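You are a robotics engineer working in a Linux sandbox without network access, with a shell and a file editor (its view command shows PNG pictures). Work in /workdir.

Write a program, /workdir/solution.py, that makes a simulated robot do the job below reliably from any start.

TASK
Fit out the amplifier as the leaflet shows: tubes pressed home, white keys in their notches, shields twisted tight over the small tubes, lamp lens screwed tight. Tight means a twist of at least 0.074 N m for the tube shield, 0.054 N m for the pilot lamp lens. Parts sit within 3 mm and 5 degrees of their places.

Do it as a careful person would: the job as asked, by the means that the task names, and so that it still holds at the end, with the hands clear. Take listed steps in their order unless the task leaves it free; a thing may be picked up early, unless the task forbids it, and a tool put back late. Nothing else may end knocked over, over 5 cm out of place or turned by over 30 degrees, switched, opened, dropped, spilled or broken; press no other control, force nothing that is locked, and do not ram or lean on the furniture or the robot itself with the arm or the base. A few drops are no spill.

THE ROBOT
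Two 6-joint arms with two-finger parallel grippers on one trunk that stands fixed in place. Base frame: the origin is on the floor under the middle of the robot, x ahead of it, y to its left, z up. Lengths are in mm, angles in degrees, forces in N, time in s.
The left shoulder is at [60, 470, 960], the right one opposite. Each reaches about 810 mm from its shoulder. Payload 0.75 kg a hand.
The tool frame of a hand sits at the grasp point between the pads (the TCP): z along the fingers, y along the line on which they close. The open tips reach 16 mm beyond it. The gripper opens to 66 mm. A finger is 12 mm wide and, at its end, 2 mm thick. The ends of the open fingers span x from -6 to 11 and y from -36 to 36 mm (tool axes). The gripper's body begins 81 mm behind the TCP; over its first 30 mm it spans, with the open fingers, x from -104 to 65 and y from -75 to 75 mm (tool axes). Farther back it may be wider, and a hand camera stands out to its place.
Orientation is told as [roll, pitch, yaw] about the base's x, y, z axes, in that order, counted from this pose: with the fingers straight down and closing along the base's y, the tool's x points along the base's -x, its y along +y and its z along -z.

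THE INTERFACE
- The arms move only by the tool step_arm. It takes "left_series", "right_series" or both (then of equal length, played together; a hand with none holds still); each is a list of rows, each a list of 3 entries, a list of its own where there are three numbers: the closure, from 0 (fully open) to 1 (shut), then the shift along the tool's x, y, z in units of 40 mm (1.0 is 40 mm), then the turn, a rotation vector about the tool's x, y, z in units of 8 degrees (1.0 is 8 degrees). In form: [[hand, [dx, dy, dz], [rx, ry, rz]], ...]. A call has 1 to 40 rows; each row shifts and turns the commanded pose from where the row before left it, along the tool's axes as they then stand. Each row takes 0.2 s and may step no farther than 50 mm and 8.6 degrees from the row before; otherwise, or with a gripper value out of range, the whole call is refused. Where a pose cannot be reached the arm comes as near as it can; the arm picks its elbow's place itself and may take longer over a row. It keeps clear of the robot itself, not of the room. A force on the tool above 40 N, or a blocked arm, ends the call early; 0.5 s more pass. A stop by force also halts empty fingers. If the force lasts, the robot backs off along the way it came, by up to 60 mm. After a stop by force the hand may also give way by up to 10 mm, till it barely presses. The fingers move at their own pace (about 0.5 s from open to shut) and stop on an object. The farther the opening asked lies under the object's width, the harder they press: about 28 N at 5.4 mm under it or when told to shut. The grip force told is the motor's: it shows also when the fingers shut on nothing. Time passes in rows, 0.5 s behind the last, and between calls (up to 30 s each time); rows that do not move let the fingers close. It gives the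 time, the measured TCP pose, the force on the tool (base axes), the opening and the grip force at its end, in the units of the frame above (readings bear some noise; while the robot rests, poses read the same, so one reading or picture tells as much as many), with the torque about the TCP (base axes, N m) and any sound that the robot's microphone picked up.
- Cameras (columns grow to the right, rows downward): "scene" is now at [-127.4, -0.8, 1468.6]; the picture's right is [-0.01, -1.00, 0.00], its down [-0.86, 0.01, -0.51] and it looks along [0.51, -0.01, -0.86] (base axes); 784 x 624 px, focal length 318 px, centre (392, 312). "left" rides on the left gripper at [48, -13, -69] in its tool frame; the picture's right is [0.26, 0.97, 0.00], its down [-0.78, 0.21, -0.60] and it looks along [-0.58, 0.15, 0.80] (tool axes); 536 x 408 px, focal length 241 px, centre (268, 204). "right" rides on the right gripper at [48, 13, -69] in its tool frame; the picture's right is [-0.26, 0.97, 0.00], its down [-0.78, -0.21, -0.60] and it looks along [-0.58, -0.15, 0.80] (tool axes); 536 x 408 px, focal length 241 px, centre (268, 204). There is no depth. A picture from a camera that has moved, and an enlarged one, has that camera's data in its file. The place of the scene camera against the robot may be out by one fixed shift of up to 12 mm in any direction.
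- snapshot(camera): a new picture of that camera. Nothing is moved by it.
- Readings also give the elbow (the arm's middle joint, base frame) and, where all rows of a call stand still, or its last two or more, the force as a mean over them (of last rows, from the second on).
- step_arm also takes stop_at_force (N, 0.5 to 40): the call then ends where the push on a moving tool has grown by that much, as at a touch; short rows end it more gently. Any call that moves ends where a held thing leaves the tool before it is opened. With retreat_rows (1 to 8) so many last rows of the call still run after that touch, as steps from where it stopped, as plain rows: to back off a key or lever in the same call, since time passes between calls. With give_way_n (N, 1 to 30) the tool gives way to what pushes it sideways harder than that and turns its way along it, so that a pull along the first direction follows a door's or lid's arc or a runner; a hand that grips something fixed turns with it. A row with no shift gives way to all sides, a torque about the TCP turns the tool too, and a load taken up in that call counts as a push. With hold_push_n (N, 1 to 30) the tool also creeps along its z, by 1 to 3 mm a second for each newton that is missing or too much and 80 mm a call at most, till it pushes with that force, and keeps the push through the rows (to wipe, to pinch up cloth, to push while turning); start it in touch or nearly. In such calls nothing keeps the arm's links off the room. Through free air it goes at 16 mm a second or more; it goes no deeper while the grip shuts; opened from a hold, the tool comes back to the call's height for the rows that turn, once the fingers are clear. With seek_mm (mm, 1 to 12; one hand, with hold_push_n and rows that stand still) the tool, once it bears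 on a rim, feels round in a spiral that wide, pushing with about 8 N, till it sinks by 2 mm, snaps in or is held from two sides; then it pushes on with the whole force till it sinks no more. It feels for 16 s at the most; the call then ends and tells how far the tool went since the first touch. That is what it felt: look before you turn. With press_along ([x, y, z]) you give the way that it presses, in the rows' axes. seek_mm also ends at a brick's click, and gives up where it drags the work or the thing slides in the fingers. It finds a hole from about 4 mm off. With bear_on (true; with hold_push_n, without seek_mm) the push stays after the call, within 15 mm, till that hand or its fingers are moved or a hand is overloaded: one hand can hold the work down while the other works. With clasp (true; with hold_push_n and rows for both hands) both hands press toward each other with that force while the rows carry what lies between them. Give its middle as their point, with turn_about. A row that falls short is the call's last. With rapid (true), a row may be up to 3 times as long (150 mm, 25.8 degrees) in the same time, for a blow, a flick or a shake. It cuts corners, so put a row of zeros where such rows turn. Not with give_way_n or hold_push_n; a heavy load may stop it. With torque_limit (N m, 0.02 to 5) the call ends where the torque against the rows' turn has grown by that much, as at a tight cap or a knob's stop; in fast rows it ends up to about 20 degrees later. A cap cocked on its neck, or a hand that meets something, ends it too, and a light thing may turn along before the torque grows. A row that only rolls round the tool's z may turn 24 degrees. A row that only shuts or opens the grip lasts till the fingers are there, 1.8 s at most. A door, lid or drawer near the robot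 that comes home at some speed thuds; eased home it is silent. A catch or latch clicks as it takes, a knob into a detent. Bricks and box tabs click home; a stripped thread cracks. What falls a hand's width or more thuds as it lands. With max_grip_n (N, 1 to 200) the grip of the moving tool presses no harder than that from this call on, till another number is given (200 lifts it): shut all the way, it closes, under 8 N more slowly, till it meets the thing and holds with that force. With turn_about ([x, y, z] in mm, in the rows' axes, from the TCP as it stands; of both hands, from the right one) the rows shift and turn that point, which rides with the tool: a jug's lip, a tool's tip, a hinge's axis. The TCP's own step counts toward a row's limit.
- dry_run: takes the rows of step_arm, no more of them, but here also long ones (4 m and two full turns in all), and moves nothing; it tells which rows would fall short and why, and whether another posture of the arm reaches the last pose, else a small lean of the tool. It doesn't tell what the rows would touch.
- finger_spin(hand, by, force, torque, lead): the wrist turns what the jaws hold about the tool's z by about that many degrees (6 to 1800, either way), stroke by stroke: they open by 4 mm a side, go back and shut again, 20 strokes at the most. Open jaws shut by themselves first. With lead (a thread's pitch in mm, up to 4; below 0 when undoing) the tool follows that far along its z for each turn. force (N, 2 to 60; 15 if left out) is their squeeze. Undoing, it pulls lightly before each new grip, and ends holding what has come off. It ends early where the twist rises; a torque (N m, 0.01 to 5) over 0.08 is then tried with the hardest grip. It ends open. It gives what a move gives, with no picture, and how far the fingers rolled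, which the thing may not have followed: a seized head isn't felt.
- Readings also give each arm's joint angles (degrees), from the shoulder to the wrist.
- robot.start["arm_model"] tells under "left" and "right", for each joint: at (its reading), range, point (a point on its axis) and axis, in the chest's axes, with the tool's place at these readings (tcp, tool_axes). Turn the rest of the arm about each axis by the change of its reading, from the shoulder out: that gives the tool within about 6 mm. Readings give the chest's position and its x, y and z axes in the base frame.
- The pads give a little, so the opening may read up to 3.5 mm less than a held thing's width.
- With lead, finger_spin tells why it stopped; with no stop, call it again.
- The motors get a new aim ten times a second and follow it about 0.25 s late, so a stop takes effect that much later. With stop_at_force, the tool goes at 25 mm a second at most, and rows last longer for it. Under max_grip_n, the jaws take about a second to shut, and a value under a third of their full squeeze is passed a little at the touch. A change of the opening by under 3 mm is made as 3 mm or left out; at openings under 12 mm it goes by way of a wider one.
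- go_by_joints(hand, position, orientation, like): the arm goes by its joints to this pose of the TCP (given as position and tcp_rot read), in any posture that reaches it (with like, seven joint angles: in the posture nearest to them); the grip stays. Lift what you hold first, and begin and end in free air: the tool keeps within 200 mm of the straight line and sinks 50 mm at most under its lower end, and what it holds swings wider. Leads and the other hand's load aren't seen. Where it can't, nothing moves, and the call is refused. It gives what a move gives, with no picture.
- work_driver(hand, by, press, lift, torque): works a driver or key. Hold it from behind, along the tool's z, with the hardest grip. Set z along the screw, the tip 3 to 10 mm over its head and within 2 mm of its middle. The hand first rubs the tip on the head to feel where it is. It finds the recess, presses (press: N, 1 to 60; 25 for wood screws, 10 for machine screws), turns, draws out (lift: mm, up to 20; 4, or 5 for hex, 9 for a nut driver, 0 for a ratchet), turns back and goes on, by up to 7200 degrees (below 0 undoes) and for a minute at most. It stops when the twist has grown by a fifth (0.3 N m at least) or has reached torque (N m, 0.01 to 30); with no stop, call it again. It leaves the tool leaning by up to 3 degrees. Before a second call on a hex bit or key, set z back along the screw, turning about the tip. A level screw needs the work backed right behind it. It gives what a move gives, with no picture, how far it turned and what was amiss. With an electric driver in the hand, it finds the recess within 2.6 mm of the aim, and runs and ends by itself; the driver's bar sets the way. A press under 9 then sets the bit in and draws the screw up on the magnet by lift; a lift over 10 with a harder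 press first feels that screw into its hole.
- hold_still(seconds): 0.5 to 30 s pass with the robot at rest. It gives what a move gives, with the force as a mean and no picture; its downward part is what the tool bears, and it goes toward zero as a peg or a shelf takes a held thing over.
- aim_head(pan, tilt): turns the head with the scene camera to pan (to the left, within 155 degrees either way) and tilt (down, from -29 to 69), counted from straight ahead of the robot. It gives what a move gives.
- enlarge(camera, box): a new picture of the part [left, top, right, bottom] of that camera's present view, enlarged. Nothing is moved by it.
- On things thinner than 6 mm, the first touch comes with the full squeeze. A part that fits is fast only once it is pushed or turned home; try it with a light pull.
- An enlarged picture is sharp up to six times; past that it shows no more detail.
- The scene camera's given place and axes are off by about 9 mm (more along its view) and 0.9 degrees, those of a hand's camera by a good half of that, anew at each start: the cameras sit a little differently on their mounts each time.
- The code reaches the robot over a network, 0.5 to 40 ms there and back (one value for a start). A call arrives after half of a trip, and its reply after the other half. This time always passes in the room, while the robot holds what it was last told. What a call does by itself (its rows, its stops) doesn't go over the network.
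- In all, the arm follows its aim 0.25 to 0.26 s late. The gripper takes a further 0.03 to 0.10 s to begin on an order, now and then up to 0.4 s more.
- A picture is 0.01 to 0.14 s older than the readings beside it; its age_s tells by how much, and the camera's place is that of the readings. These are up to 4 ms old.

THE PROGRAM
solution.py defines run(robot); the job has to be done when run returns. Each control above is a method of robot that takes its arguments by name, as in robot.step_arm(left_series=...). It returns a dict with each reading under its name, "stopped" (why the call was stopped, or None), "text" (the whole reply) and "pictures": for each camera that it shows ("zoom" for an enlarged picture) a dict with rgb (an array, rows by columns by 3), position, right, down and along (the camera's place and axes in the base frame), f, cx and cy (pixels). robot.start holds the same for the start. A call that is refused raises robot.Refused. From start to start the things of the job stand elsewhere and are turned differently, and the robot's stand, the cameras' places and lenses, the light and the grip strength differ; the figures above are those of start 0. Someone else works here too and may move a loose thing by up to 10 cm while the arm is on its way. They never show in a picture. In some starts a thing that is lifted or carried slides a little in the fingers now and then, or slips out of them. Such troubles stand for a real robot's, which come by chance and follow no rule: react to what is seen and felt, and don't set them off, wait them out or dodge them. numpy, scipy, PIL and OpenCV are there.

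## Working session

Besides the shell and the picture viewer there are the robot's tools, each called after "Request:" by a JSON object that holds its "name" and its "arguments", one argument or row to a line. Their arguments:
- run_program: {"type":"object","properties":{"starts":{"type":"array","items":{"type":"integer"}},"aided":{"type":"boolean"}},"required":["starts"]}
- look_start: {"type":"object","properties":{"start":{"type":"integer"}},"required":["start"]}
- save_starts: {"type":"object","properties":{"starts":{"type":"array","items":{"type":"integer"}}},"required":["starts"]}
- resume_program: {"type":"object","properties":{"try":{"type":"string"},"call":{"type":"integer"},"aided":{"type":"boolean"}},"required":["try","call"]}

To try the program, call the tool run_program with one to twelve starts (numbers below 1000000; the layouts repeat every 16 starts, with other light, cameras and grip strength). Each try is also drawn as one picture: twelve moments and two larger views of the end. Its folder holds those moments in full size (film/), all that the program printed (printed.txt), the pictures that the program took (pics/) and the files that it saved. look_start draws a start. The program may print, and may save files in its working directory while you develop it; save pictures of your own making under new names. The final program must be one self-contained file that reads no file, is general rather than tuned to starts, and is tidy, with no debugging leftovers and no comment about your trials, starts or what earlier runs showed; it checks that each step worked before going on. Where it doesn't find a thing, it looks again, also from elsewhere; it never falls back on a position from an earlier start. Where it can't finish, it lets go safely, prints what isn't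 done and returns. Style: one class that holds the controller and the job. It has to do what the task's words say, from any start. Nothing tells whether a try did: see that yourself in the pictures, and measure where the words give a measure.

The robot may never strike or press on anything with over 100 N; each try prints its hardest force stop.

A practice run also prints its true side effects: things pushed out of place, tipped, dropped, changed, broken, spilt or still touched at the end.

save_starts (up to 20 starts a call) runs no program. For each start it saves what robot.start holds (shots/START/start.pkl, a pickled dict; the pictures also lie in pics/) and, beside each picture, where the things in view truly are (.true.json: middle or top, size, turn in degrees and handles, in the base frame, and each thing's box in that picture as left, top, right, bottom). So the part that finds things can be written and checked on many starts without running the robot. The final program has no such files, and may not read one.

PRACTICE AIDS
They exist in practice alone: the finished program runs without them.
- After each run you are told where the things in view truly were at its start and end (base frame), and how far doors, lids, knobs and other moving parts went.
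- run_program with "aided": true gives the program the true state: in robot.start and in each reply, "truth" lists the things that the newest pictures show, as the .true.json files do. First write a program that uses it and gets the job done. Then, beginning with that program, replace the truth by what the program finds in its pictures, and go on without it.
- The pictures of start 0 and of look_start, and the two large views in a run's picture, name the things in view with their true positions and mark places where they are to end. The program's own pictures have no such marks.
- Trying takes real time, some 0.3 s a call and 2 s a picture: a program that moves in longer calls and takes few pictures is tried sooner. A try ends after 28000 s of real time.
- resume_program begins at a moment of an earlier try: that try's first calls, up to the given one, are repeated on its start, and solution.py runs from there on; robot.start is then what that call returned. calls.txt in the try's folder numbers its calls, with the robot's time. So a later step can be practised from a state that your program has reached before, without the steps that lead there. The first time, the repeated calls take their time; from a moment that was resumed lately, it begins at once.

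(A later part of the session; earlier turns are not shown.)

```bash
cd /workdir; cat plan.py; cat hooks.py
```

```text
from parts import *

# ---------------------------------------------------------------- room for the hand

MARGINS = (0, 1, 2, 3, 5, 8, 12)
CROWDING = np.array([np.inf, 40, 16, 8, 4, 1.5, 0.5, 0])  # cost by the number of margins that are kept
MAP_CORNER, MAP_SIZE = np.array([100, -800]), np.array([800, 1600])
HOVER = 70.0
OVER_PARTS = TABLE + 98  # no loose part reaches higher


def terrain(things, floor=TABLE):
    """For each margin, the height that a point must keep over every square millimetre of the table."""
    heights = np.full(MAP_SIZE, floor, np.float32)
    heights[:175 - MAP_CORNER[0]] = 840  # the robot's trunk and shoulders
    for side in SIDES:
        cv2.circle(heights, (shoulder(side)[:2] - MAP_CORNER)[::-1].astype(int).tolist(), 140, 1200, -1)
    for points in (apply(thing.T, piece) for thing in things for piece in thing.kind.pieces):
        solid = hull(points)
        low, high = (np.clip(v[:2] - MAP_CORNER, 0, MAP_SIZE - 1).astype(int) for v in (points.min(0), points.max(0) + 1))
        cells = grid(*map(np.arange, low, high + 1)).astype(int)
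        up = np.where(np.abs(solid[:, 2]) < 1e-4, 1e-4, solid[:, 2])
        z = -((cells + MAP_CORNER + 0.5) @ solid[:, :2].T + solid[:, 3]) / up
        top, bottom = z[:, up > 0].min(1), z[:, up < 0].max(1)
        np.maximum.at(heights, tuple(cells[top >= bottom].T), top[top >= bottom])
    maps = []
    for margin, more in zip(MARGINS, np.diff(MARGINS, prepend=0)):
        heights = cv2.dilate(heights, cv2.getStructuringElement(cv2.MORPH_ELLIPSE, (2 * int(more) + 1,) * 2))
        maps.append(heights + 0.5 + margin / 4)
    return maps


def room(maps, poses, points):
    """How many of the margins the points keep at each pose; they keep them all the way up from there, too."""
    kept = np.zeros(len(poses), int)
    for first in range(0, len(poses), 500):
        at = apply(poses[first:first + 500], points)
        cells = np.clip(at[..., :2] - MAP_CORNER, 0, MAP_SIZE - 1).astype(int) @ [MAP_SIZE[1], 1]
        free = np.arange(len(at))
        for heights in maps:
            free = free[(at[free, :, 2] > heights.ravel()[cells[free]]).all(1)]
            kept[first + free] += 1
    return kept


def crust(*spans):
    """Points on the faces of a box, with an allowance."""
    axes = [np.linspace(a - 5, b + 5, int((b - a + 10) / 19) + 2) for a, b in spans]
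    points = grid(*axes)
    return points[((points == points.min(0)) | (points == points.max(0))).any(1)]


BODY = np.vstack([crust((-25, 25), (-75, 75), (-108, -81)), crust((-45, 12), (-30, 30), (-150, -100)),
                  crust((38, 60), (-23, 23), (-98, -76)), crust((-104, -70), (-30, 30), (-140, -102)),
                  crust((-122, -115), (-30, 30), (-130, -120))] + [ring(45, z) for z in np.arange(-245, -150, 18)])


def hand_points(width):
    z = np.array([16, 13, 9, 4, -2, -9, -16, -24, -33, -42, -51, -61, -71, -81])
    back, front, inner, outer = (np.interp(-z, (-16, 24, 50, 81), v) for v in
                                 ((-5.5, -18, -28, -38), (5.5, 13, 19, 25), (0, 3.5, 5, 5), (2.2, 19, 29, 29)))
    finger = np.vstack([np.c_[x, y + width / 2, z] for x in (back, (back + front) / 2, front) for y in (inner, outer)])
    return np.vstack([finger, finger * [1, -1, 1], BODY])


def strain(q):
    """Cost of a posture: it grows toward the joints' limits and toward a straight wrist."""
    spare, bend = np.minimum(q - JOINT_LOW, JOINT_HIGH - q).min(-1), q[..., 4]
    return np.where((spare > 2) & (bend > 10), np.interp(spare, (2, 6, 14), (8, 2, 0)) + np.interp(bend, (10, 20, 35), (8, 2, 0)), np.inf)


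def reach_costs(arm, poses, rise=HOVER):
    """Cost of coming straight down to each pose."""
    low, high = (true_joints(arm.side, T, arm.error) for T in (poses, raised(poses, rise)))
    return np.where(np.abs(high - low).max(-1) < 50, np.maximum(strain(low), strain(high) / 2), np.inf)


def pose_costs(arm, maps, poses, width, usable=True):
    costs = np.where(usable, reach_costs(arm, poses), np.inf)
    usable = np.isfinite(costs)
    costs[usable] += CROWDING[room(maps, poses[usable], hand_points(width))]
    return costs


# ---------------------------------------------------------------- grasps

AZIMUTHS = np.arange(0, 360, 10)
REGRASP = 12.0
CRADLE = 1.3  # opening of fingertips that rest on top of a lying part, in radii
SLACKS = ((14, 0), (9, 2), (5, 6))  # how much wider than the part the fingers open, and the cost of that


def grasp_table(heights, depths, tilts=range(0, 101, 10), rolls=(0, 180)):
    """Hand poses in a part's frame, by shape of grasp and azimuth, and the cost of each shape; the best values come first."""
    index = grid(range(len(heights)), range(len(depths)), tilts, rolls)
    height, depth = np.take(heights, index[:, 0].astype(int)), np.take(depths, index[:, 1].astype(int))
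    tilt, roll = index[:, 2:].T
    poses = pointing(np.outer(height, UP)[:, None], AZIMUTHS, tilt[:, None], roll[:, None]) @ shift(0, 0, -depth[:, None])
    eyes = apply(poses[:, 0], [(48, 0, -69)])[:, 0]
    endwise = np.interp(angle_between(unit(eyes - np.outer(height, UP)), UP), (10, 35), (7, 0)) + (roll == 180)
    foot = inv(poses[:, 0])[:, :3, 3] - (48, 0, -69)
    cut_off = np.interp(np.degrees(np.arctan2(foot[:, 0], foot[:, 2])), (-4, 10), (0, 4))
    return poses, (index[:, 0] + 2 * index[:, 1] + np.interp(tilt, (50, 70, 100), (0, 1, 5)) + endwise + cut_off)[:, None]


for _kind, _heights, _depths in ((POWER, (45, 53, 37, 61), (6, 12)), (RECTIFIER, (42, 35, 50), (6, 12)),
                                 (SMALL, (29, 20, 35, 9), (9, 12.5)), (SHIELD, (42, 51, 30, 18, 8), (7, 12)),
                                 (LENS, (7, 9), (11.5, 13))):
    _kind.grasps, _kind.grasp_costs = grasp_table(_heights, _depths)
    _kind.end_grasps = grasp_table([(_kind.low + _kind.top) / 2], [9.5], [90], (90, 270))[0]
    _kind.cradles = [35] if _kind.keyed else [0.45 * _kind.top]


def opening(kind, slack, grasp=None):
    """The fingers' opening for a grasp across the part, or from end to end."""
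    endwise = grasp is not None and abs(grasp[2, 1]) > 0.7
    return min((kind.top - kind.low if endwise else 2 * kind.radius) + slack, 66)


def varied(costs, variety):
    """Costs with a random share, so that a move that has failed is not simply made again."""
    return costs + variety * rng.random(np.shape(costs)[0]).reshape(-1, *[1] * (np.ndim(costs) - 1))


def plan_transfer(arms, maps, part, seat, spot, variety):
    """The best next move of a part: onto its seat, or else to the spot, where it is set down for a better grasp."""
    kind, count = part.kind, len(AZIMUTHS)
    under = 0 if upright(part.T) else heading(-part.T[2, :3])
    G = turn(2, under) @ kind.grasps
    above = np.abs(wrapped(AZIMUTHS)) <= (180 if upright(part.T) else 40)
    skew = 0 if upright(part.T) else np.abs(wrapped(AZIMUTHS)) / 10
    standing = shift(*spot, TABLE - kind.low)
    beds = shift(*spot, TABLE + kind.girth) @ lying(kind, np.arange(0, 360, 30))
    level = kind.grasps[:, 0]
    tables = []
    for arm in arms:
        takes = np.array([pose_costs(arm, maps, part.T @ G, opening(kind, slack), above) + extra for slack, extra in SLACKS])
        tables.append(Bag(arm=arm, grasps=G, take=takes.min(0) + varied(kind.grasp_costs, variety) + skew, slack=takes.argmin(0),
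                          put=pose_costs(arm, maps, seat @ G, opening(kind, 8)),
                          stand=pose_costs(arm, maps, standing @ G, opening(kind, 14)),
                          lay=pose_costs(arm, maps, beds[:, None] @ level, opening(kind, 14))))
    turned = (np.arange(count) + np.arange(count)[:, None]) % count  # [spin, azimuth]
    if kind.keyed:
        from_standing = np.min([(t.stand[:, turned] + (t.put + kind.grasp_costs)[:, None]).min((0, 2)) for t in tables], 0)
        from_standing = np.minimum(from_standing, from_standing.min() + REGRASP)
    else:
        from_standing = np.full(count, min((t.stand.min(1) + (t.put + kind.grasp_costs).min(1)).min() for t in tables))
    from_lying = np.min([(t.lay + np.minimum((t.stand + kind.grasp_costs).min(1) + REGRASP + from_standing.min(),
                                             np.inf if kind.keyed else (t.put + kind.grasp_costs).min(1))).min(1) for t in tables], 0)
    moves = []

    def offer(table, costs, goals, final):
        shape, goal, azimuth = np.unravel_index(np.argmin(costs), costs.shape)
        moves.append(Bag(cost=costs.min(), arm=table.arm, grasp=table.grasps[shape, azimuth], goal=goals[goal], final=final,
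                         slack=SLACKS[table.slack[shape, azimuth]][0], first=table.take[shape, azimuth]))

    spins = turn(2, AZIMUTHS)
    for t in tables:
        take = t.take[:, None]
        if not kind.keyed:
            offer(t, take + t.put[:, turned], seat @ spins, True)
        elif part.key_seen:
            offer(t, take + t.put[:, None], [seat], True)
        offer(t, take + t.stand[:, turned] + REGRASP + from_standing[:, None], standing @ spins, False)
        if not upright(part.T):
            offer(t, take + (t.lay.T + REGRASP + from_lying)[..., None] + 4 * skew, beds @ turn(2, -under), False)
        if not upright(part.T) and kind in (SMALL, SHIELD):
            ends = Bag(arm=t.arm, grasps=turn(2, under) @ kind.end_grasps, slack=np.zeros((2, count), int))
            ends.take = pose_costs(t.arm, maps, part.T @ ends.grasps, 66, above) + skew + (10 if kind is SMALL else 25)
            lay = pose_costs(t.arm, maps, beds[:, None] @ kind.end_grasps[:, 0], 66)
            offer(ends, varied(ends.take, variety)[:, None] + (lay.T + REGRASP + from_lying)[..., None] + 4 * skew, beds @ turn(2, -under), False)
    return min(moves, key=lambda move: move.cost)


def plan_rest(arm, maps, spot):
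    """The best pose at the spot, standing or lying, for the part that the arm holds."""
    kind = arm.part.kind
    standing = shift(*spot, TABLE - kind.low) @ turn(2, AZIMUTHS)
    beds = shift(*spot, TABLE + kind.girth) @ lying(kind, AZIMUTHS) @ turn(2, -heading(arm.grasp[:3, 2]))
    goals = np.r_[standing, beds]
    costs = pose_costs(arm, maps, goals @ arm.grasp, opening(kind, 14, arm.grasp)) + np.repeat([0, 5], len(AZIMUTHS))
    return goals[np.argmin(costs)]


def plan_drag(arms, maps, part, variety):
    """The best way to drag a lying part, cradled between the fingertips, to where the fingers have room beside it."""
    kind = part.kind
    frame = part.T @ turn(2, heading(-part.T[2, :3]))
    ways = np.array([length * ring(1, 0, n=24) for length in (12, 20, 30, 45, 60, 80, 105, 130)]).reshape(-1, 3)
    along = np.linspace(0, 1, 9)[1:]
    core = np.vstack([ring(kind.radius - 3, z) for z in np.linspace(2, kind.top - 4, 9)] + [ring(3, kind.low + 3)])
    core = apply(raised(part.T, 2), core)
    ways = ways[[room(maps[:1], shift(*np.outer(along, way).T), core).all() for way in ways]]
    cradles = [frame @ pointing(UP * height, lean, tilt, 180) @ shift(0, 0, -16 - 0.7 * kind.radius / np.cos(np.radians(tilt - 90)))
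               for height in kind.cradles for lean in (0, -15, 15, -30, 30) for tilt in (90, 70, 110, 50, 130)]
    ease = np.tile(np.add.outer([0, 2, 2, 6, 6], [0, 1, 1, 4, 4]).ravel(), len(kind.cradles))
    ease = varied(ease, variety)
    grasps = kind.grasps[::2, 0]
    moves = []
    for arm in arms if len(ways) else ():
        start = pose_costs(arm, maps, np.array(cradles), CRADLE * kind.radius) + ease
        after = pose_costs(arm, maps, shift(*ways.T)[:, None] @ frame @ grasps, opening(kind, 14)) + kind.grasp_costs[::2, 0]
        after = np.sort(after, 1)[:, :6].mean(1) + np.linalg.norm(ways, axis=1) / 25 + 3 * np.abs(unit(ways) @ part.T[:3, 2])
        for i in np.argsort(start)[:8]:
            for j in np.argsort(after)[:8]:
                swept = pose_costs(arm, maps, shift(*np.outer(along, ways[j]).T) @ cradles[i], CRADLE * kind.radius).max()
                moves.append(Bag(cost=max(start[i], swept + ease[i]) + after[j], arm=arm, start=cradles[i], way=ways[j]))
    return min(moves, key=lambda move: move.cost, default=Bag(cost=np.inf))


def plan_twist(arms, maps, part, variety):
    """The hand poses of the best clockwise stroke round a part on its seat."""
    kind, best = part.kind, Bag(cost=np.inf)
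    poses = part.T @ kind.grasps
    for arm in arms:
        costs = varied(pose_costs(arm, maps, poses, opening(kind, 10)), variety)
        q = true_joints(arm.side, poses, arm.error)
        costs[np.abs(q - np.roll(q, 1, 1)).max(-1) > 30] = np.inf
        worst = costs
        for length in range(1, 13):
            worst = np.maximum(worst, np.roll(costs, length, 1))
            total = worst + kind.grasp_costs + (20 + kind.thread / 6) / length
            shape, first = np.unravel_index(np.argmin(total), total.shape)
            if total.min() < best.cost:
                best = Bag(cost=total.min(), arm=arm, stroke=part.T @ turn(2, -np.arange(0, 10 * length + 1, 5)) @ kind.grasps[shape, first])
    return best


def plan_view(arm, maps, target, solids, q, earlier=(), nearest=110):
    """Joint angles for a clear, steep view of the target that differs from the earlier ones (camera places)."""
    azimuth, tilt, roll, farther = grid(range(0, 360, 15), range(0, 50, 15), (0, 180), (0, 20, 40, 65)).T
    poses = pointing(target, azimuth, tilt, roll) @ shift(0, 0, -nearest - farther)
    eyes, joints = (poses @ arm.mount)[:, :3, 3], true_joints(arm.side, poses, arm.error)
    costs = strain(joints) / 2 + np.abs(joints - q).max(-1) / 60 + np.abs(angle_between(unit(eyes - target), UP) - 27) / 5
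    costs += 3 * CROWDING[room(maps, raised(poses, -14), hand_points(66))] + farther / 15
    for eye in earlier:
        costs += np.interp(angle_between(unit(eyes - target), unit(eye - target)), (0, 45), (25, 0))
    usable = np.isfinite(costs)
    costs[usable] += [30 * hidden(target + ring(22, 0), eye, solids).mean() for eye in eyes[usable]]
    return joints[np.argmin(costs)] if usable.any() else None


def plan_way(arm, maps, points, start, goal):
    """Ways by the joints from start to goal, lifted at the shoulder by more or less; the best first."""
    ways = []
    for lift in (0, 5, 10, 16, 24, 34, 45):
        corners = np.array([start, start, goal, goal]) - np.outer([0, lift, lift, 0], np.eye(6)[1])
        if within_limits(corners[1:3]).all() or not lift:
            poses = true_pose(arm.side, np.vstack([np.linspace(a, b, n) for a, b, n in zip(corners, corners[1:], (15, 70, 15))]), arm.error)
            away = np.min([np.linalg.norm(gap(poses, end) * [1, 1, 1, 2, 2, 2], axis=1) for end in poses[[0, -1]]], 0)
            kept = room(maps, raised(poses, -np.minimum(away / 3, 35)), points)
            if kept.min() >= min(kept[0], kept[-1], 4):
                ways.append((CROWDING[kept.clip(1)].max() + lift / 50, corners[1:] if lift else corners[3:]))
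    return [way for _, way in sorted(ways, key=lambda w: w[0])]
"""Development harness: logging, pictures with overlays, state for resumes."""
import sys; sys.path.insert(0,'/workdir')
import pickle, time, os, io
import job, geo, parts, plan
from job import *
np.set_printoptions(precision=1,suppress=True,linewidth=220)
KINDS={k.name:k for k in (POWER,RECTIFIER,SMALL,SHIELD,LENS,HOLDER,BOARD,AMPLIFIER)}
class P(pickle.Pickler):
    def persistent_id(s,o): return o.name if isinstance(o,Bag) and KINDS.get(getattr(o,'name',None)) is o else None
class U(pickle.Unpickler):
    def persistent_load(s,n): return KINDS[n]
def dump(o,f):
    with open(f,'wb') as h: P(h).dump(o)
def load(f): return U(open(f,'rb')).load()
def overlay(v,model,T,im=None,col=(0,255,0)):
    if im is None: im=(255*(np.asarray(v.rgb)[...,::-1]/255.)**.75).astype(np.uint8).copy()
    for u in pixels(v,apply(T,visible_marks(v,model,T)[0][:,:3])): cv2.circle(im,(int(round(u[0])),int(round(u[1]))),1,col,-1)
    return im
def raw(v): return dict(rgb=np.asarray(v.rgb),f=v.f,cx=v.centre[0]+.5,cy=v.centre[1]+.5,eye=v.eye,blocked=v.blocked)
def cooked(d): return make_view(d,d['eye'],d['blocked'])
class Abort(Exception): pass
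class Dev(Job):
    n=0; k=0; verbose=1
    def say(s,*a): print(f'[{s.n}]',*a,flush=True)
    limit=1750; troubles=0; most=6
    def call(s,name,**kw):
        if s.n>s.limit or s.troubles>s.most: raise Abort()
        try: r=super().call(name,**kw)
        except s.robot.Refused as e: s.say('REFUSED',name,str(e)[:200]); raise
        finally: s.n+=1
        if r.get('stopped'): s.say('  stop:',name,str(r['stopped'])[:110])
        if r.get('heard'): s.say('  heard:',r['heard'])
        return r
    def keep(s,tag=''):
        dump({k:v for k,v in vars(s).items() if k not in("robot","now","him") and not callable(v)},f'state_{s.n}.pkl'); s.say('STATE',tag)
    def restore(s,f): vars(s).update(load(f))
    def shot(s,tag,im): s.k+=1; cv2.imwrite(f'o{s.n:04d}_{tag}.jpg',im)
    def force(s,arm): return f"F{np.array(s.now[arm.side+'_wrist_force'])} M{s.now[arm.side+'_wrist_torque']} w{s.width(arm)} g{s.now[arm.side+'_gripper_force']}"
    def attempt(s,move,*a):
        s.keep(f'{move.__name__} {getattr(a[0],"name","") if a else ""} t={s.now["t"]:.0f} cpu={time.process_time():.0f}'); return super().attempt(move,*a)
    def recover(s): s.troubles+=1; s.say('recover'); s.goal=None; super().recover()
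    def survey(s):
        v=super().survey(); s.say('survey amp',s.amplifier.T[:2,3],round(heading(s.amplifier.T[:3,0]),1),[b.T[:2,3].round() for b in s.slabs]); s.shot('survey',np.asarray(v.rgb)[...,::-1]); return v
    def move_amplifier(s,T): s.say('AMP MOVED',gap(s.amplifier.T,T)); super().move_amplifier(T)
    def height_on_seat(s,step):
        part=step.part; h=None
        try: h=super().height_on_seat(step); return h
        finally:
            f=max(FITS[-3:],key=lambda f:f.score); s.say('height',step.name,h and round(h,1),f'm{f.match:.2f}/{f.count:.0f}',s.truth(part.kind,f.T)); s.shot('height',overlay(f.views[0],part.kind,f.T))
    def tighten(s,step,arm,stroke):
        s.say('tighten',step.name,arm.side,5*len(stroke)-5,f'tilt{angle_between(stroke[0,:3,2],-UP):.0f}'); s.twisting=stroke[0]
        try: super().tighten(step,arm,stroke)
        finally: s.twisting=None; s.say('  turned',round(step.part.turned),step.fast)
    twisting=None
    def seek(s,arm): t=s.now['t']; super().seek(arm); s.say('  seek',round(s.now['t']-t),s.goal is not None and gap(s.goal,s.held(arm)))
    def learn(s,arm,view,q):
        T=true_pose(arm.side,q,arm.error); n=len(FITS); seen=super().learn(arm,view,q); f=FITS[n]
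        if s.verbose>1 or seen is None or arm.part: s.say('  learn',arm.side,f'm{f.match:.2f} n{f.count:.0f}',None if seen is None else gap(T,seen))
        if arm.part: s.shot('align',overlay(view,AMPLIFIER,f.T,s.him,(255,255,0)))
        return seen
    def see_hold(s,arm,view):
        G=arm.grasp; H=s.hand(arm); n=len(FITS); super().see_hold(arm,view)
        s.say('  hold',' '.join(f'{(f.match-.15)*f.count:.0f}' for f in FITS[n:]),gap(np.eye(4),G@inv(arm.grasp)),s.truth(arm.part.kind,H@inv(arm.grasp)))
        s.him=overlay(view,arm.part.kind,H@inv(arm.grasp)); dump((raw(view),arm.part.kind,H,G),f'hold_{s.n}.pkl')
        if arm.part.key_seen: overlay(view,KEY,H@inv(arm.grasp),s.him,(0,0,255))
        s.shot('hold',s.him)
    def follow_part(s,arm,part,spread):
        T=part.T; n=len(FITS)
        try: super().follow_part(arm,part,spread)
        finally:
            f=FITS[n]; s.say('  follow',f'm{f.match:.2f}/{f.count:.0f}',middle(part.kind,f.T)-middle(part.kind,T),s.truth(part.kind,f.T)); s.shot('follow',overlay(f.views[0],part.kind,f.T))
    def inspect(s,place,kinds):
        k=len(s.loose); super().inspect(place,kinds); views,found=LAST; part=s.loose[-1] if len(s.loose)>k else None
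        dump(([raw(v) for v in views],kinds,place,s.slabs),f'inspect_{s.n}.pkl')
        s.say('inspect',place.round(),*((found.kind.name,f'm{found.match:.2f} {found.merit:.0f}',middle(found.kind,found.T),f'tilt{angle_between(found.T[:3,2],UP):.0f}') if found else ()),'' if part else 'REJECT',*(['key',round(heading(-part.T[:3,0])),part.key_seen] if part and part.kind.keyed and upright(part.T) else []),s.truth(part.kind,part.T) if part else '')
        ims=[overlay(v,found.kind,found.T) if found else np.asarray(v.rgb)[...,::-1] for v in views]
        if part and part.key_seen: [overlay(v,KEY,part.T,im,(0,0,255)) for v,im in zip(views,ims)]
        s.shot('inspect',np.hstack([cv2.resize(im,(536,408)) for im in ims]))
    def take(s,part,m):
        s.say('take',part.kind.name,m.arm.side,f'cost {m.first:.0f}/{m.cost:.0f} beta{angle_between(m.grasp[:3,2],-UP):.0f} cam{"^" if m.grasp[2,0]>0 else "v"} slack{m.slack} ->', 'seat' if m.final else 'stand' if upright(m.goal) else 'lie')
        super().take(part,m); s.say('  took',s.force(m.arm),gap(m.grasp,m.arm.grasp))
    def drag(s,part,m):
        s.say('drag',part.kind.name,m.arm.side,f'cost {m.cost:.0f}',m.way,'from',middle(part.kind,part.T)); super().drag(part,m)
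    def insert(s,arm,step,goal):
        s.goal=s.amplifier.T@goal; super().insert(arm,step,goal); s.goal=None
    goal=None
    def send(s,arm,aims,**kw): s.aims=aims; return super().send(arm,aims,**kw)
    def truth(s,kind,T):
        ts=[t for t in s.now.get('truth') or [] if kind.name.split()[0] in t['name'] and 'board' not in t['name']]; c=[t for t in s.now.get('truth') or [] if 'chassis' in t['name']]
        if c: s.M=s.amplifier.T@inv(shift(*c[0]['centre'][:2],TABLE+DECK)@turn(2,c[0]['yaw']+90)@shift(6,0,0)); s.dyaw=heading(s.M[:3,0])
        if not ts or s.M is None: return ''
        t=min(ts,key=lambda t:np.linalg.norm(apply(s.M,t['centre'])-middle(kind,T)))
        return f"| true-est {apply(s.M,t['centre'])-middle(kind,T)} tilt {t['tilt']}/{angle_between(T[:3,2],UP):.0f}"+(f" key{wrapped(t['yaw']+90+s.dyaw-heading(T[:3,0])):.0f}" if kind.keyed and upright(T) else '')
    M=None
    def follow(s,arm,poses,push=0,**kw):
        q0=s.joints(arm); L=arm.leads.copy(); r=super().follow(arm,poses,push,**kw); q=s.joints(arm)
        tg=[true_joints(arm.side,inv(arm.drift)@T,arm.error) for T in poses[-2:]]
        with open('moves.pkl','ab') as h: pickle.dump(dict(n=s.n,side=arm.side,q0=q0,tg=tg,q=q,L=L,aims=s.aims,push=push,free=kw.get('free',True),stop=r,held=bool(arm.part),miss=gap(poses[-1],s.hand(arm)),F=s.now[arm.side+'_wrist_force'],M=s.now[arm.side+'_wrist_torque']),h)
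        if s.goal is not None and arm.part and gap(s.goal,s.hand(arm)@inv(arm.grasp))[2]<20 and not kw.get('free',not push): s.verbose and s.say(f'   p{push}',gap(s.goal,s.hand(arm)@inv(arm.grasp)),s.force(arm))
        if s.twisting is not None and 'torque_limit' in kw: s.say('   stroke',gap(poses[0],true_pose(arm.side,q0,arm.error))[:3],round(gap(true_pose(arm.side,q0,arm.error),s.hand(arm))[5]),s.force(arm))
        return r
FITS=[]; LAST=[None,None]
_fit=geo.fit
def fit(views,*a,**k):
    f=_fit(views,*a,**k); f.views=views; FITS.append(f)
    for g in FITS[-16:-9]: g.views=None
    return f
job.fit=fit
_identify=parts.identify
def identify(views,*a):
    r=_identify(views,*a); LAST[:]=views,r; return r
job.identify=identify
def moves(f):
    out=[]
    with open(f,'rb') as h:
        while True:
            try: out.append(pickle.load(h))
            except EOFError: return out
def brief(r): return ' / '.join(l for l in r['text'].split('\n') if not any(k in l for k in('left_','right_','chest','head pan','joint','truth')))[:500]
def true_of(j,kind,T):
    j.call('snapshot',camera='scene'); return j.truth(kind,T)
def resume(robot,f):
    j=Dev(robot); j.restore('/workdir/runs/'+f); return j
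def end(): print('\n'*40)
```

```bash
cd /workdir; sed -n 1,380p job.py
```

```text
from plan import *

# ---------------------------------------------------------------- the job

TUBES = [POWER, RECTIFIER, SMALL]
STEPS = ([(POWER, "left power tube", (*OCTAL[0], 11.8)), (POWER, "right power tube", (*OCTAL[1], 11.8)),
          (RECTIFIER, "rectifier tube", (*OCTAL[2], 11.8))]
         + [(SMALL, f"small tube {i + 1}", (*at, 9.2)) for i, at in enumerate(PREAMP)]
         + [(SHIELD, f"tube shield {i + 1}", (*at, 2.1)) for i, at in enumerate(PREAMP)]
         + [(LENS, "pilot lamp lens", (*PILOT, 3.75))])
TWIST = 0.14  # N m: about twice what the shields and the lens need
STILL = [0, 0, 0]


class Trouble(Exception):
    """A move did not work as planned."""


class Job:
    """Fits the tubes, the shields and the lamp lens to the amplifier."""

    def __init__(self, robot):
        self.robot, self.now = robot, dict(robot.start)
        self.arms = [self.new_arm(side) for side in SIDES]
        self.steps = [Bag(kind=kind, name=name, place=place, part=None, fast=False) for kind, name, place in STEPS]
        self.amplifier, self.scene_error, self.variety = None, None, 0
        self.slabs, self.loose, self.hints, self.lost = [], [], [], []

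    @staticmethod
    def new_arm(side):
        s = SIDES[side]
        camera = camera_pose([48, -13 * s, -69], [0.26 * s, 0.97, 0], [-0.78, 0.21 * s, -0.6], [-0.58, 0.15 * s, 0.8])
        return Bag(side=side, mount=inv(FINGERS_IN_TOOL) @ camera, optics=None, error=np.zeros(18), doubt=np.diag(ERROR_SIZES),
                   drift=np.eye(4), leads=np.zeros((2, 6)), sights=[], aim=None, closure=0.0, parked=False, part=None, grasp=None)

    # ------------------------------------------------------------ readings

    def call(self, name, **arguments):
        """Calls the robot; a snap or a pop tells that the tube nearest to a hand has gone home or come loose."""
        reply = getattr(self.robot, name)(**arguments)
        self.now.update(reply)
        for sound in re.findall("snap|pop", str(reply.get("heard"))) if self.amplifier else ():
            hands = np.array([self.hand(arm)[:2, 3] for arm in self.arms])
            step = min((s for s in self.steps if s.kind in TUBES), key=lambda s: np.linalg.norm(hands - self.seat(s)[:2, 3], axis=1).min())
            step.fast = sound == "snap"
        return reply

    def tool(self, arm):
        read = Rotation.from_euler("xyz", self.now[arm.side + "_tcp_rot"], degrees=True).as_matrix()
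        return pose(read @ TOOL_DOWN[:3, :3], self.now[arm.side + "_position"])

    def joints(self, arm):
        """The joint angles, made finer by the reading of the tool's pose."""
        q, weight = np.delete(self.now[arm.side + "_joint angles"], 2), np.repeat([1, 3], 3)
        J = jacobian(arm.side, q) * weight[:, None]
        return q + np.linalg.solve(J.T @ J + 9 * np.eye(6), J.T @ (gap(forward(arm.side, q), self.tool(arm)) * weight))

    def hand(self, arm):
        return arm.drift @ true_pose(arm.side, self.joints(arm), arm.error)

    def width(self, arm):
        return self.now[arm.side + "_width"]

    def held(self, arm):
        return self.hand(arm) @ inv(arm.grasp)

    def seat(self, step):
        return self.amplifier.T @ shift(*step.place)

    def fitted(self):
        return [step.part for step in self.steps if step.part]

    def things(self, but=None):
        return [t for t in [self.amplifier, *self.slabs, *self.loose, *self.fitted()] if t is not None and t is not but]

    def bulk(self, arm):
        """Points on the hand and on what it holds."""
        load = [apply(inv(arm.grasp), piece) for piece in arm.part.kind.pieces] if arm.part else []
        return np.vstack([hand_points(self.width(arm)), *load])

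    def solids(self, but=None):
        return [solid for t in self.things(but) for solid in placed(t.T, t.kind.solids)]

    # ------------------------------------------------------------ motion

    def swing(self, arm, goal):
        """Goes straight by the joints, in pieces that the robot accepts."""
        start = self.joints(arm)
        for q in np.linspace(start, goal, int(np.abs(goal - start).max() / 55) + 2)[1:]:
            q = q + play(arm.side, q)[0]
            T = forward(arm.side, q)
            angles = Rotation.from_matrix((T @ TOOL_DOWN)[:3, :3]).as_euler("xyz", degrees=True)
            reply = self.call("go_by_joints", hand=arm.side, position=T[:3, 3].tolist(), orientation=angles.tolist(),
                              like=np.insert(q, 2, 0).tolist())
            arm.aim, arm.drift, arm.parked = T, np.eye(4), False
            if reply["stopped"]:
                arm.aim = self.tool(arm)
            self.check_hold(arm)
            if reply["stopped"]:
                raise Trouble("the arm was stopped on its way")

    def go(self, arm, goal):
        """Takes the arm to the joint angles, clear of all that is known or may be there."""
        maps = terrain(self.things(arm.part), OVER_PARTS if self.missing(TUBES) else TABLE)
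        for attempt in range(3):
            ways = plan_way(arm, maps, self.bulk(arm), self.joints(arm), goal)
            try:
                for corner in ways[attempt]:
                    self.swing(arm, corner)
                self.call("hold_still", seconds=0.5)
                return
            except (IndexError, self.robot.Refused):
                continue
        raise Trouble("no free way for the arm")

    def park(self, arm):
        if not arm.parked:
            self.go(arm, inverse(arm.side, pointing([300, 720 * SIDES[arm.side], 1020], 0, 0)))
            arm.parked = True

    def travel(self, arm, goal):
        self.park(next(other for other in self.arms if other is not arm))
        self.go(arm, goal)

    def send(self, arm, aims, **options):
        """Steps the commanded pose through the joint angles; tells whether the robot stopped the move."""
        rows, lead = [], gap(self.tool(arm), arm.aim)
        for T in forward(arm.side, np.array(aims)):
            step = gap(arm.aim, T)
            n = int(max(np.linalg.norm(step[:3]) / 48, np.linalg.norm(step[3:]) / 8.3)) + 1
            for i in range(n):
                R = moved(arm.aim, step * i / n)[:3, :3]
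                rows.append([arm.closure, (step[:3] @ R / n / 40).tolist(), (step[3:] @ R / n / 8).tolist()])
            arm.aim = T
        for first in range(0, len(rows), 40):
            stopped = self.call("step_arm", **{arm.side + "_series": rows[first:first + 40]}, **options)["stopped"]
            if stopped:
                arm.aim = moved(self.tool(arm), lead)
                break
        self.check_hold(arm)
        return stopped

    def follow(self, arm, poses, push=0, free=True, **options):
        """Leads the hand through the poses, allowing for weight and friction; with push (N) it ends pressing down.

        What a joint falls short by in free air is added to its lead for the next move in that direction."""
        q, aims = self.joints(arm), []
        for T in poses:
            target = true_joints(arm.side, inv(arm.drift) @ T, arm.error)
            sag, friction = play(arm.side, target)
            rest = target + sag - np.degrees(np.degrees(jacobian(arm.side, target)[2]) / 1000 * push / STIFFNESS)
            moving = np.clip(np.outer([1, -1], target - q) / 0.01, 0, 1)
            aims.append(rest + np.sum(moving * (np.outer([1, -1], friction) + arm.leads), 0))
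            q = target
        stopped = self.send(arm, aims + [aims[-1]] + [rest] * (not push), **options)
        if free and not (push or stopped):
            arm.leads = np.clip(arm.leads + (moving > 0.99) * (q - self.joints(arm)) * [0.2, 0.25, 0.15, 0, 0, 0], -0.6, 0.6)
        return stopped

    def glide(self, arm, goal, pace=20, **options):
        start = self.hand(arm)
        step = gap(start, goal)
        n = int(max(np.linalg.norm(step[:3]), 4 * np.linalg.norm(step[3:])) / pace) + 1
        return self.follow(arm, moved(start, np.outer(np.arange(1, n + 1) / n, step)), **options)

    def settle(self, arm, goal, within=0.8, point=None):
        """Glides to the pose until the readings put the point (in the hand's frame) that near, seen from above."""
        point = np.zeros(3) if point is None else point
        for _ in range(6):
            miss = apply(self.hand(arm), point) - apply(goal, point)
            if np.linalg.norm(miss * [1, 1, 0.5]) < within:
                break
            self.glide(arm, goal)

    def rise(self, arm, height=HOVER):
        self.glide(arm, raised(self.hand(arm), height), 15)

    def hover(self, arm, T):
        """Brings the hand to rest over the pose, high enough to be clear of the things around."""
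        heights = [h for h in (HOVER, 100, 135, 170) if h == HOVER or np.isfinite(reach_costs(arm, T, h))]
        kept = room(terrain(self.things(arm.part)), raised(T, np.array(heights) - 5), self.bulk(arm))
        self.travel(arm, true_joints(arm.side, raised(T, heights[np.argmax(kept)]), arm.error))

    def lower(self, arm, T):
        """Lowers the hand the last bit to the pose, minding what it meets."""
        for _ in range(4):
            stopped = self.glide(arm, T, 5, free=False, stop_at_force=22)
            if stopped or gap(T, self.hand(arm))[2] < 1.7:
                break
        if gap(T, self.hand(arm))[2] > 4:
            raise Trouble("the hand met something on its way down")

    def descend(self, arm, T):
        self.settle(arm, raised(T, 22), 1.0)
        self.lower(arm, T)

    def seek(self, arm):
        """Feels round with the held part, pressing straight down, until it sinks."""
        lead = gap(self.tool(arm), arm.aim)
        self.call("step_arm", **{arm.side + "_series": [[arm.closure, STILL, STILL]] * 2}, hold_push_n=6, seek_mm=4,
                  press_along=(-UP @ self.tool(arm)[:3, :3]).tolist())
        arm.aim = moved(self.tool(arm), lead)
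        self.check_hold(arm)

    def set_fingers(self, arm, width, force=200):
        arm.closure = float(np.clip(1 - width / 66, 0, 1))
        self.call("step_arm", **{arm.side + "_series": [[arm.closure, STILL, STILL]] * 2}, max_grip_n=force)

    def release(self, arm, slack):
        """Opens the fingers and leaves the part where the hand has it."""
        part, arm.part = arm.part, None
        part.T = self.held(arm)
        self.set_fingers(arm, opening(part.kind, slack, arm.grasp))

    def check_hold(self, arm):
        if arm.part and (self.width(arm) < opening(arm.part.kind, -6, arm.grasp) or "left the tool" in str(self.now["stopped"])):
            part, arm.part = arm.part, None
            part.T = self.held(arm)
            self.forget(part)
            raise Trouble(f"the {part.kind.name} slipped out of the fingers")

    # ------------------------------------------------------------ looking

    def picture(self, arm, at=None, zoom=1):
        """A picture from the hand's camera, enlarged round a point if one is given."""
        if at is None:
            picture = self.call("snapshot", camera=arm.side)["pictures"][arm.side]
            arm.optics = picture["f"], np.array([picture["cx"], picture["cy"]]), np.array(np.shape(picture["rgb"])[1::-1])
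            return picture
        f, centre, size = arm.optics
        half = size / zoom / 2
        uv = np.clip(pixels(Bag(eye=self.hand(arm) @ arm.mount, f=f, centre=centre), at), half, size - half)
        box = np.r_[np.maximum(uv - half, 0), np.minimum(uv + half, size)]
        return self.call("enlarge", camera=arm.side, box=box.tolist())["pictures"]["zoom"]

    def look(self, arm, at=None, zoom=1, but=None):
        """A view in which the fingers and all known things but one are marked as hiding what is behind them."""
        T = self.hand(arm)
        view = make_view(self.picture(arm, at, zoom), T @ arm.mount, placed(T, finger_solids(self.width(arm))) + self.solids(but))
        view.arm = arm
        return view

    def learn(self, arm, view, q):
        """Fits the amplifier in a view taken at the joint angles, and from that the arm's errors."""
        T = true_pose(arm.side, q, arm.error)
        J = np.array([gap(T, true_pose(arm.side, q, arm.error + 0.01 * e)) for e in arm.doubt.T]).T / 0.01
        spread = np.linalg.cholesky(J @ J.T + np.diag([1, 1, 1, 0.3, 0.3, 0.3]) ** 2)
        view.eye = T @ arm.mount
        found = fit([view], AMPLIFIER, self.amplifier.T, spread, T[:3, 3])
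        if found.match < 0.4 or found.count < 120:
            return None
        seen = self.amplifier.T @ inv(found.T) @ T
        arm.sights.append((q, seen))
        Q, S = map(np.array, zip(*arm.sights))
        solved = least_squares(lambda e: np.r_[(gap(true_pose(arm.side, Q, e), S) / np.repeat([0.4, 0.15], 3)).ravel(),
                                               e / ERROR_SIZES], arm.error)
        arm.error, arm.doubt = solved.x, np.linalg.cholesky(np.linalg.inv(solved.jac.T @ solved.jac))
        return seen

    def calibrate(self, arm):
        """Learns where the camera sits on the hand, and how the arm departs from its readings, from views of the amplifier."""
        target = apply(self.amplifier.T, [-20, 30 * SIDES[arm.side], 0])
        outward = unit((target - shoulder(arm.side)) * [1, 1, 0])
        shots = []
        self.set_fingers(arm, 66)
        for swivel, tilt, roll, height in ((0, 15, 0, 150), (-20, 30, 90, 150), (35, 45, 180, 140), (-35, 45, 180, 140), (-50, 55, 180, 170)):
            places = target + height * UP - np.outer(np.arange(0, 300, 20), outward)
            q = true_joints(arm.side, pointing(places, heading(outward) + swivel * SIDES[arm.side], tilt, roll), arm.error)
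            self.travel(arm, q[np.isfinite(strain(q)) & (q[:, 2] > 35)][0])
            shots.append((make_view(self.picture(arm), arm.mount), self.joints(arm)))
        fingers = fit([view for view, _ in shots], finger_model(66), np.eye(4), np.diag([4, 4, 4, 0.4, 0.4, 0.4]), arm.mount[:3, 3])
        arm.mount = inv(fingers.T) @ arm.mount
        for view, q in shots + shots:
            if not any(q is known for known, _ in arm.sights):
                view.blocked = placed(true_pose(arm.side, q, arm.error), finger_solids(66))
                self.learn(arm, view, q)
        if len(arm.sights) < 4:
            raise Trouble(f"the {arm.side} hand's camera does not see the amplifier well")

    def move_amplifier(self, T):
        for part in self.fitted():
            part.T = T @ inv(self.amplifier.T) @ part.T
        self.amplifier.T = T

    def take_bearings(self, arm, view):
        """Corrects the hand's pose and the view by the amplifier, where enough of it shows; follows it if it has slid."""
        q, T = self.joints(arm), self.amplifier.T
        view.eye = true_pose(arm.side, q, arm.error) @ arm.mount
        found = fit([view], AMPLIFIER, T, steps(T, (5, 5, 0), 0, 1.2), rounds=3)
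        if found.count > 150 and found.match < 0.2:
            raise Trouble("the amplifier is no longer where it was")
        if found.count > 150 and found.match > 0.45 and np.linalg.norm(gap(T, found.T)[:2]) > 4:
            self.move_amplifier(found.T)
        seen = self.learn(arm, view, q)
        if seen is not None:
            arm.drift = seen @ inv(true_pose(arm.side, q, arm.error))
        view.eye = self.hand(arm) @ arm.mount

    def survey(self):
        """An enlarged view of the table from the head, with both arms out of the way; finds the large things in it."""
        for arm in self.arms:
            self.park(arm)
        first = self.amplifier is None
        if first:
            self.call("aim_head", pan=0, tilt=49)
        whole = self.call("snapshot", camera="scene")["pictures"]["scene"]
        size, u, v = (whole["f"] * np.array([0.75, 0.6])).astype(int), int(whole["cx"]), int(whole["cy"])
        corners = [(u - i * size[0], v - size[1] // 2) for i in (1, 0)]
        picture = mosaic([self.call("enlarge", camera="scene", box=np.r_[c, c + size].tolist())["pictures"]["zoom"] for c in corners])
        view = make_view(picture, camera_pose(**picture) if first else self.scene_error @ camera_pose(**picture))
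        T = find_amplifier(view, first)
        if T is None:
            raise Trouble("the amplifier is not in sight")
        if first:
            self.amplifier, self.scene_error = Bag(kind=AMPLIFIER, T=T), view.eye @ inv(camera_pose(**picture))
        elif np.linalg.norm(gap(self.amplifier.T, T) * [1, 1, 1, 2, 2, 2]) > 4:
            self.move_amplifier(T)
        view.blocked = placed(self.amplifier.T, AMPLIFIER.solids)
        self.slabs = [Bag(kind=kind, T=find_slab(view, kind).T) for kind in (HOLDER, BOARD)]
        view.blocked = self.solids()
        return view

    def close_view(self, target, earlier=(), but=None, zoom=2, distance=110):
        """A view of the target from a new side, by the nearer arm that can get one, if any."""
        maps, eyes = terrain(self.things(), OVER_PARTS), [view.eye[:3, 3] for view in earlier]
        for arm in sorted(self.arms, key=lambda arm: np.linalg.norm(target - shoulder(arm.side))):
            q = plan_view(arm, maps, target, self.solids(but), self.joints(arm), eyes, distance)
            if q is not None:
                self.set_fingers(arm, 66)
                self.travel(arm, q)
                return self.look(arm, target, zoom, but)
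        return None

    def floor(self, place):
        on_deck = (np.abs(apply(inv(self.amplifier.T), place)[:2]) < (80, 160)).all()
        return TABLE + DECK * on_deck

    def inspect(self, place):
        """Looks closely at a place, from more sides while in doubt, and notes the part there; tells whether there is one."""
        views, part = [], None
        for _ in range(5):
            view = self.close_view(place, views)
            if view is None:
                break
            view.blocked += [shadow(view, known) for known in self.loose]
            views.append(view)
            if len(views) > 1:
                part = identify(views, place, self.slabs, self.floor(place))
                if part is None or part.merit < 25:
                    break
                centred = np.linalg.norm(middle(part.kind, part.T) - place) < 35
                place, keyless = middle(part.kind, part.T), not (part.kind.keyed and upright(part.T))
                part.T, part.key_seen = (part.T, False) if keyless else find_key(views, part.T)
                if centred and part.merit > 45 and part.lead > 20 and (keyless or part.key_seen):
                    break
        if part is None or part.merit < 37:
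            return False
        part.turned = 0
        self.loose.append(part)
        return True

    def missing(self, kinds=PARTS):
        have = [part.kind for part in self.loose + self.fitted()] + self.lost
        wanted = [step.kind for step in self.steps]
        return [kind for kind in kinds for _ in range(wanted.count(kind) - have.count(kind))]

    def forget(self, part):
        """Gives up the part's known pose; the search for it begins there."""
        self.loose.remove(part)
        place = middle(part.kind, part.T)
        self.hints.append(np.r_[place[:2], min(place[2], self.floor(place) + 45)])

    def comb(self, view, area, floor, keep, blanks):
        """Inspects what looks like missing parts in the view, the likeliest first; notes the places without any."""
        guesses = [g for kind in dict.fromkeys(self.missing()) for g in guess_parts(view, kind, area, self.slabs, floor, keep)]
        for _ in range(keep):
            view.blocked += [shadow(view, known) for known in self.loose]
            guesses = [g for g in guesses if g.kind in self.missing() and merit(view, g.kind.rough, g.T) > 30
                       and all(np.linalg.norm(middle(g.kind, g.T) - blank) > 30 for blank in blanks)]
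            if not guesses:
```

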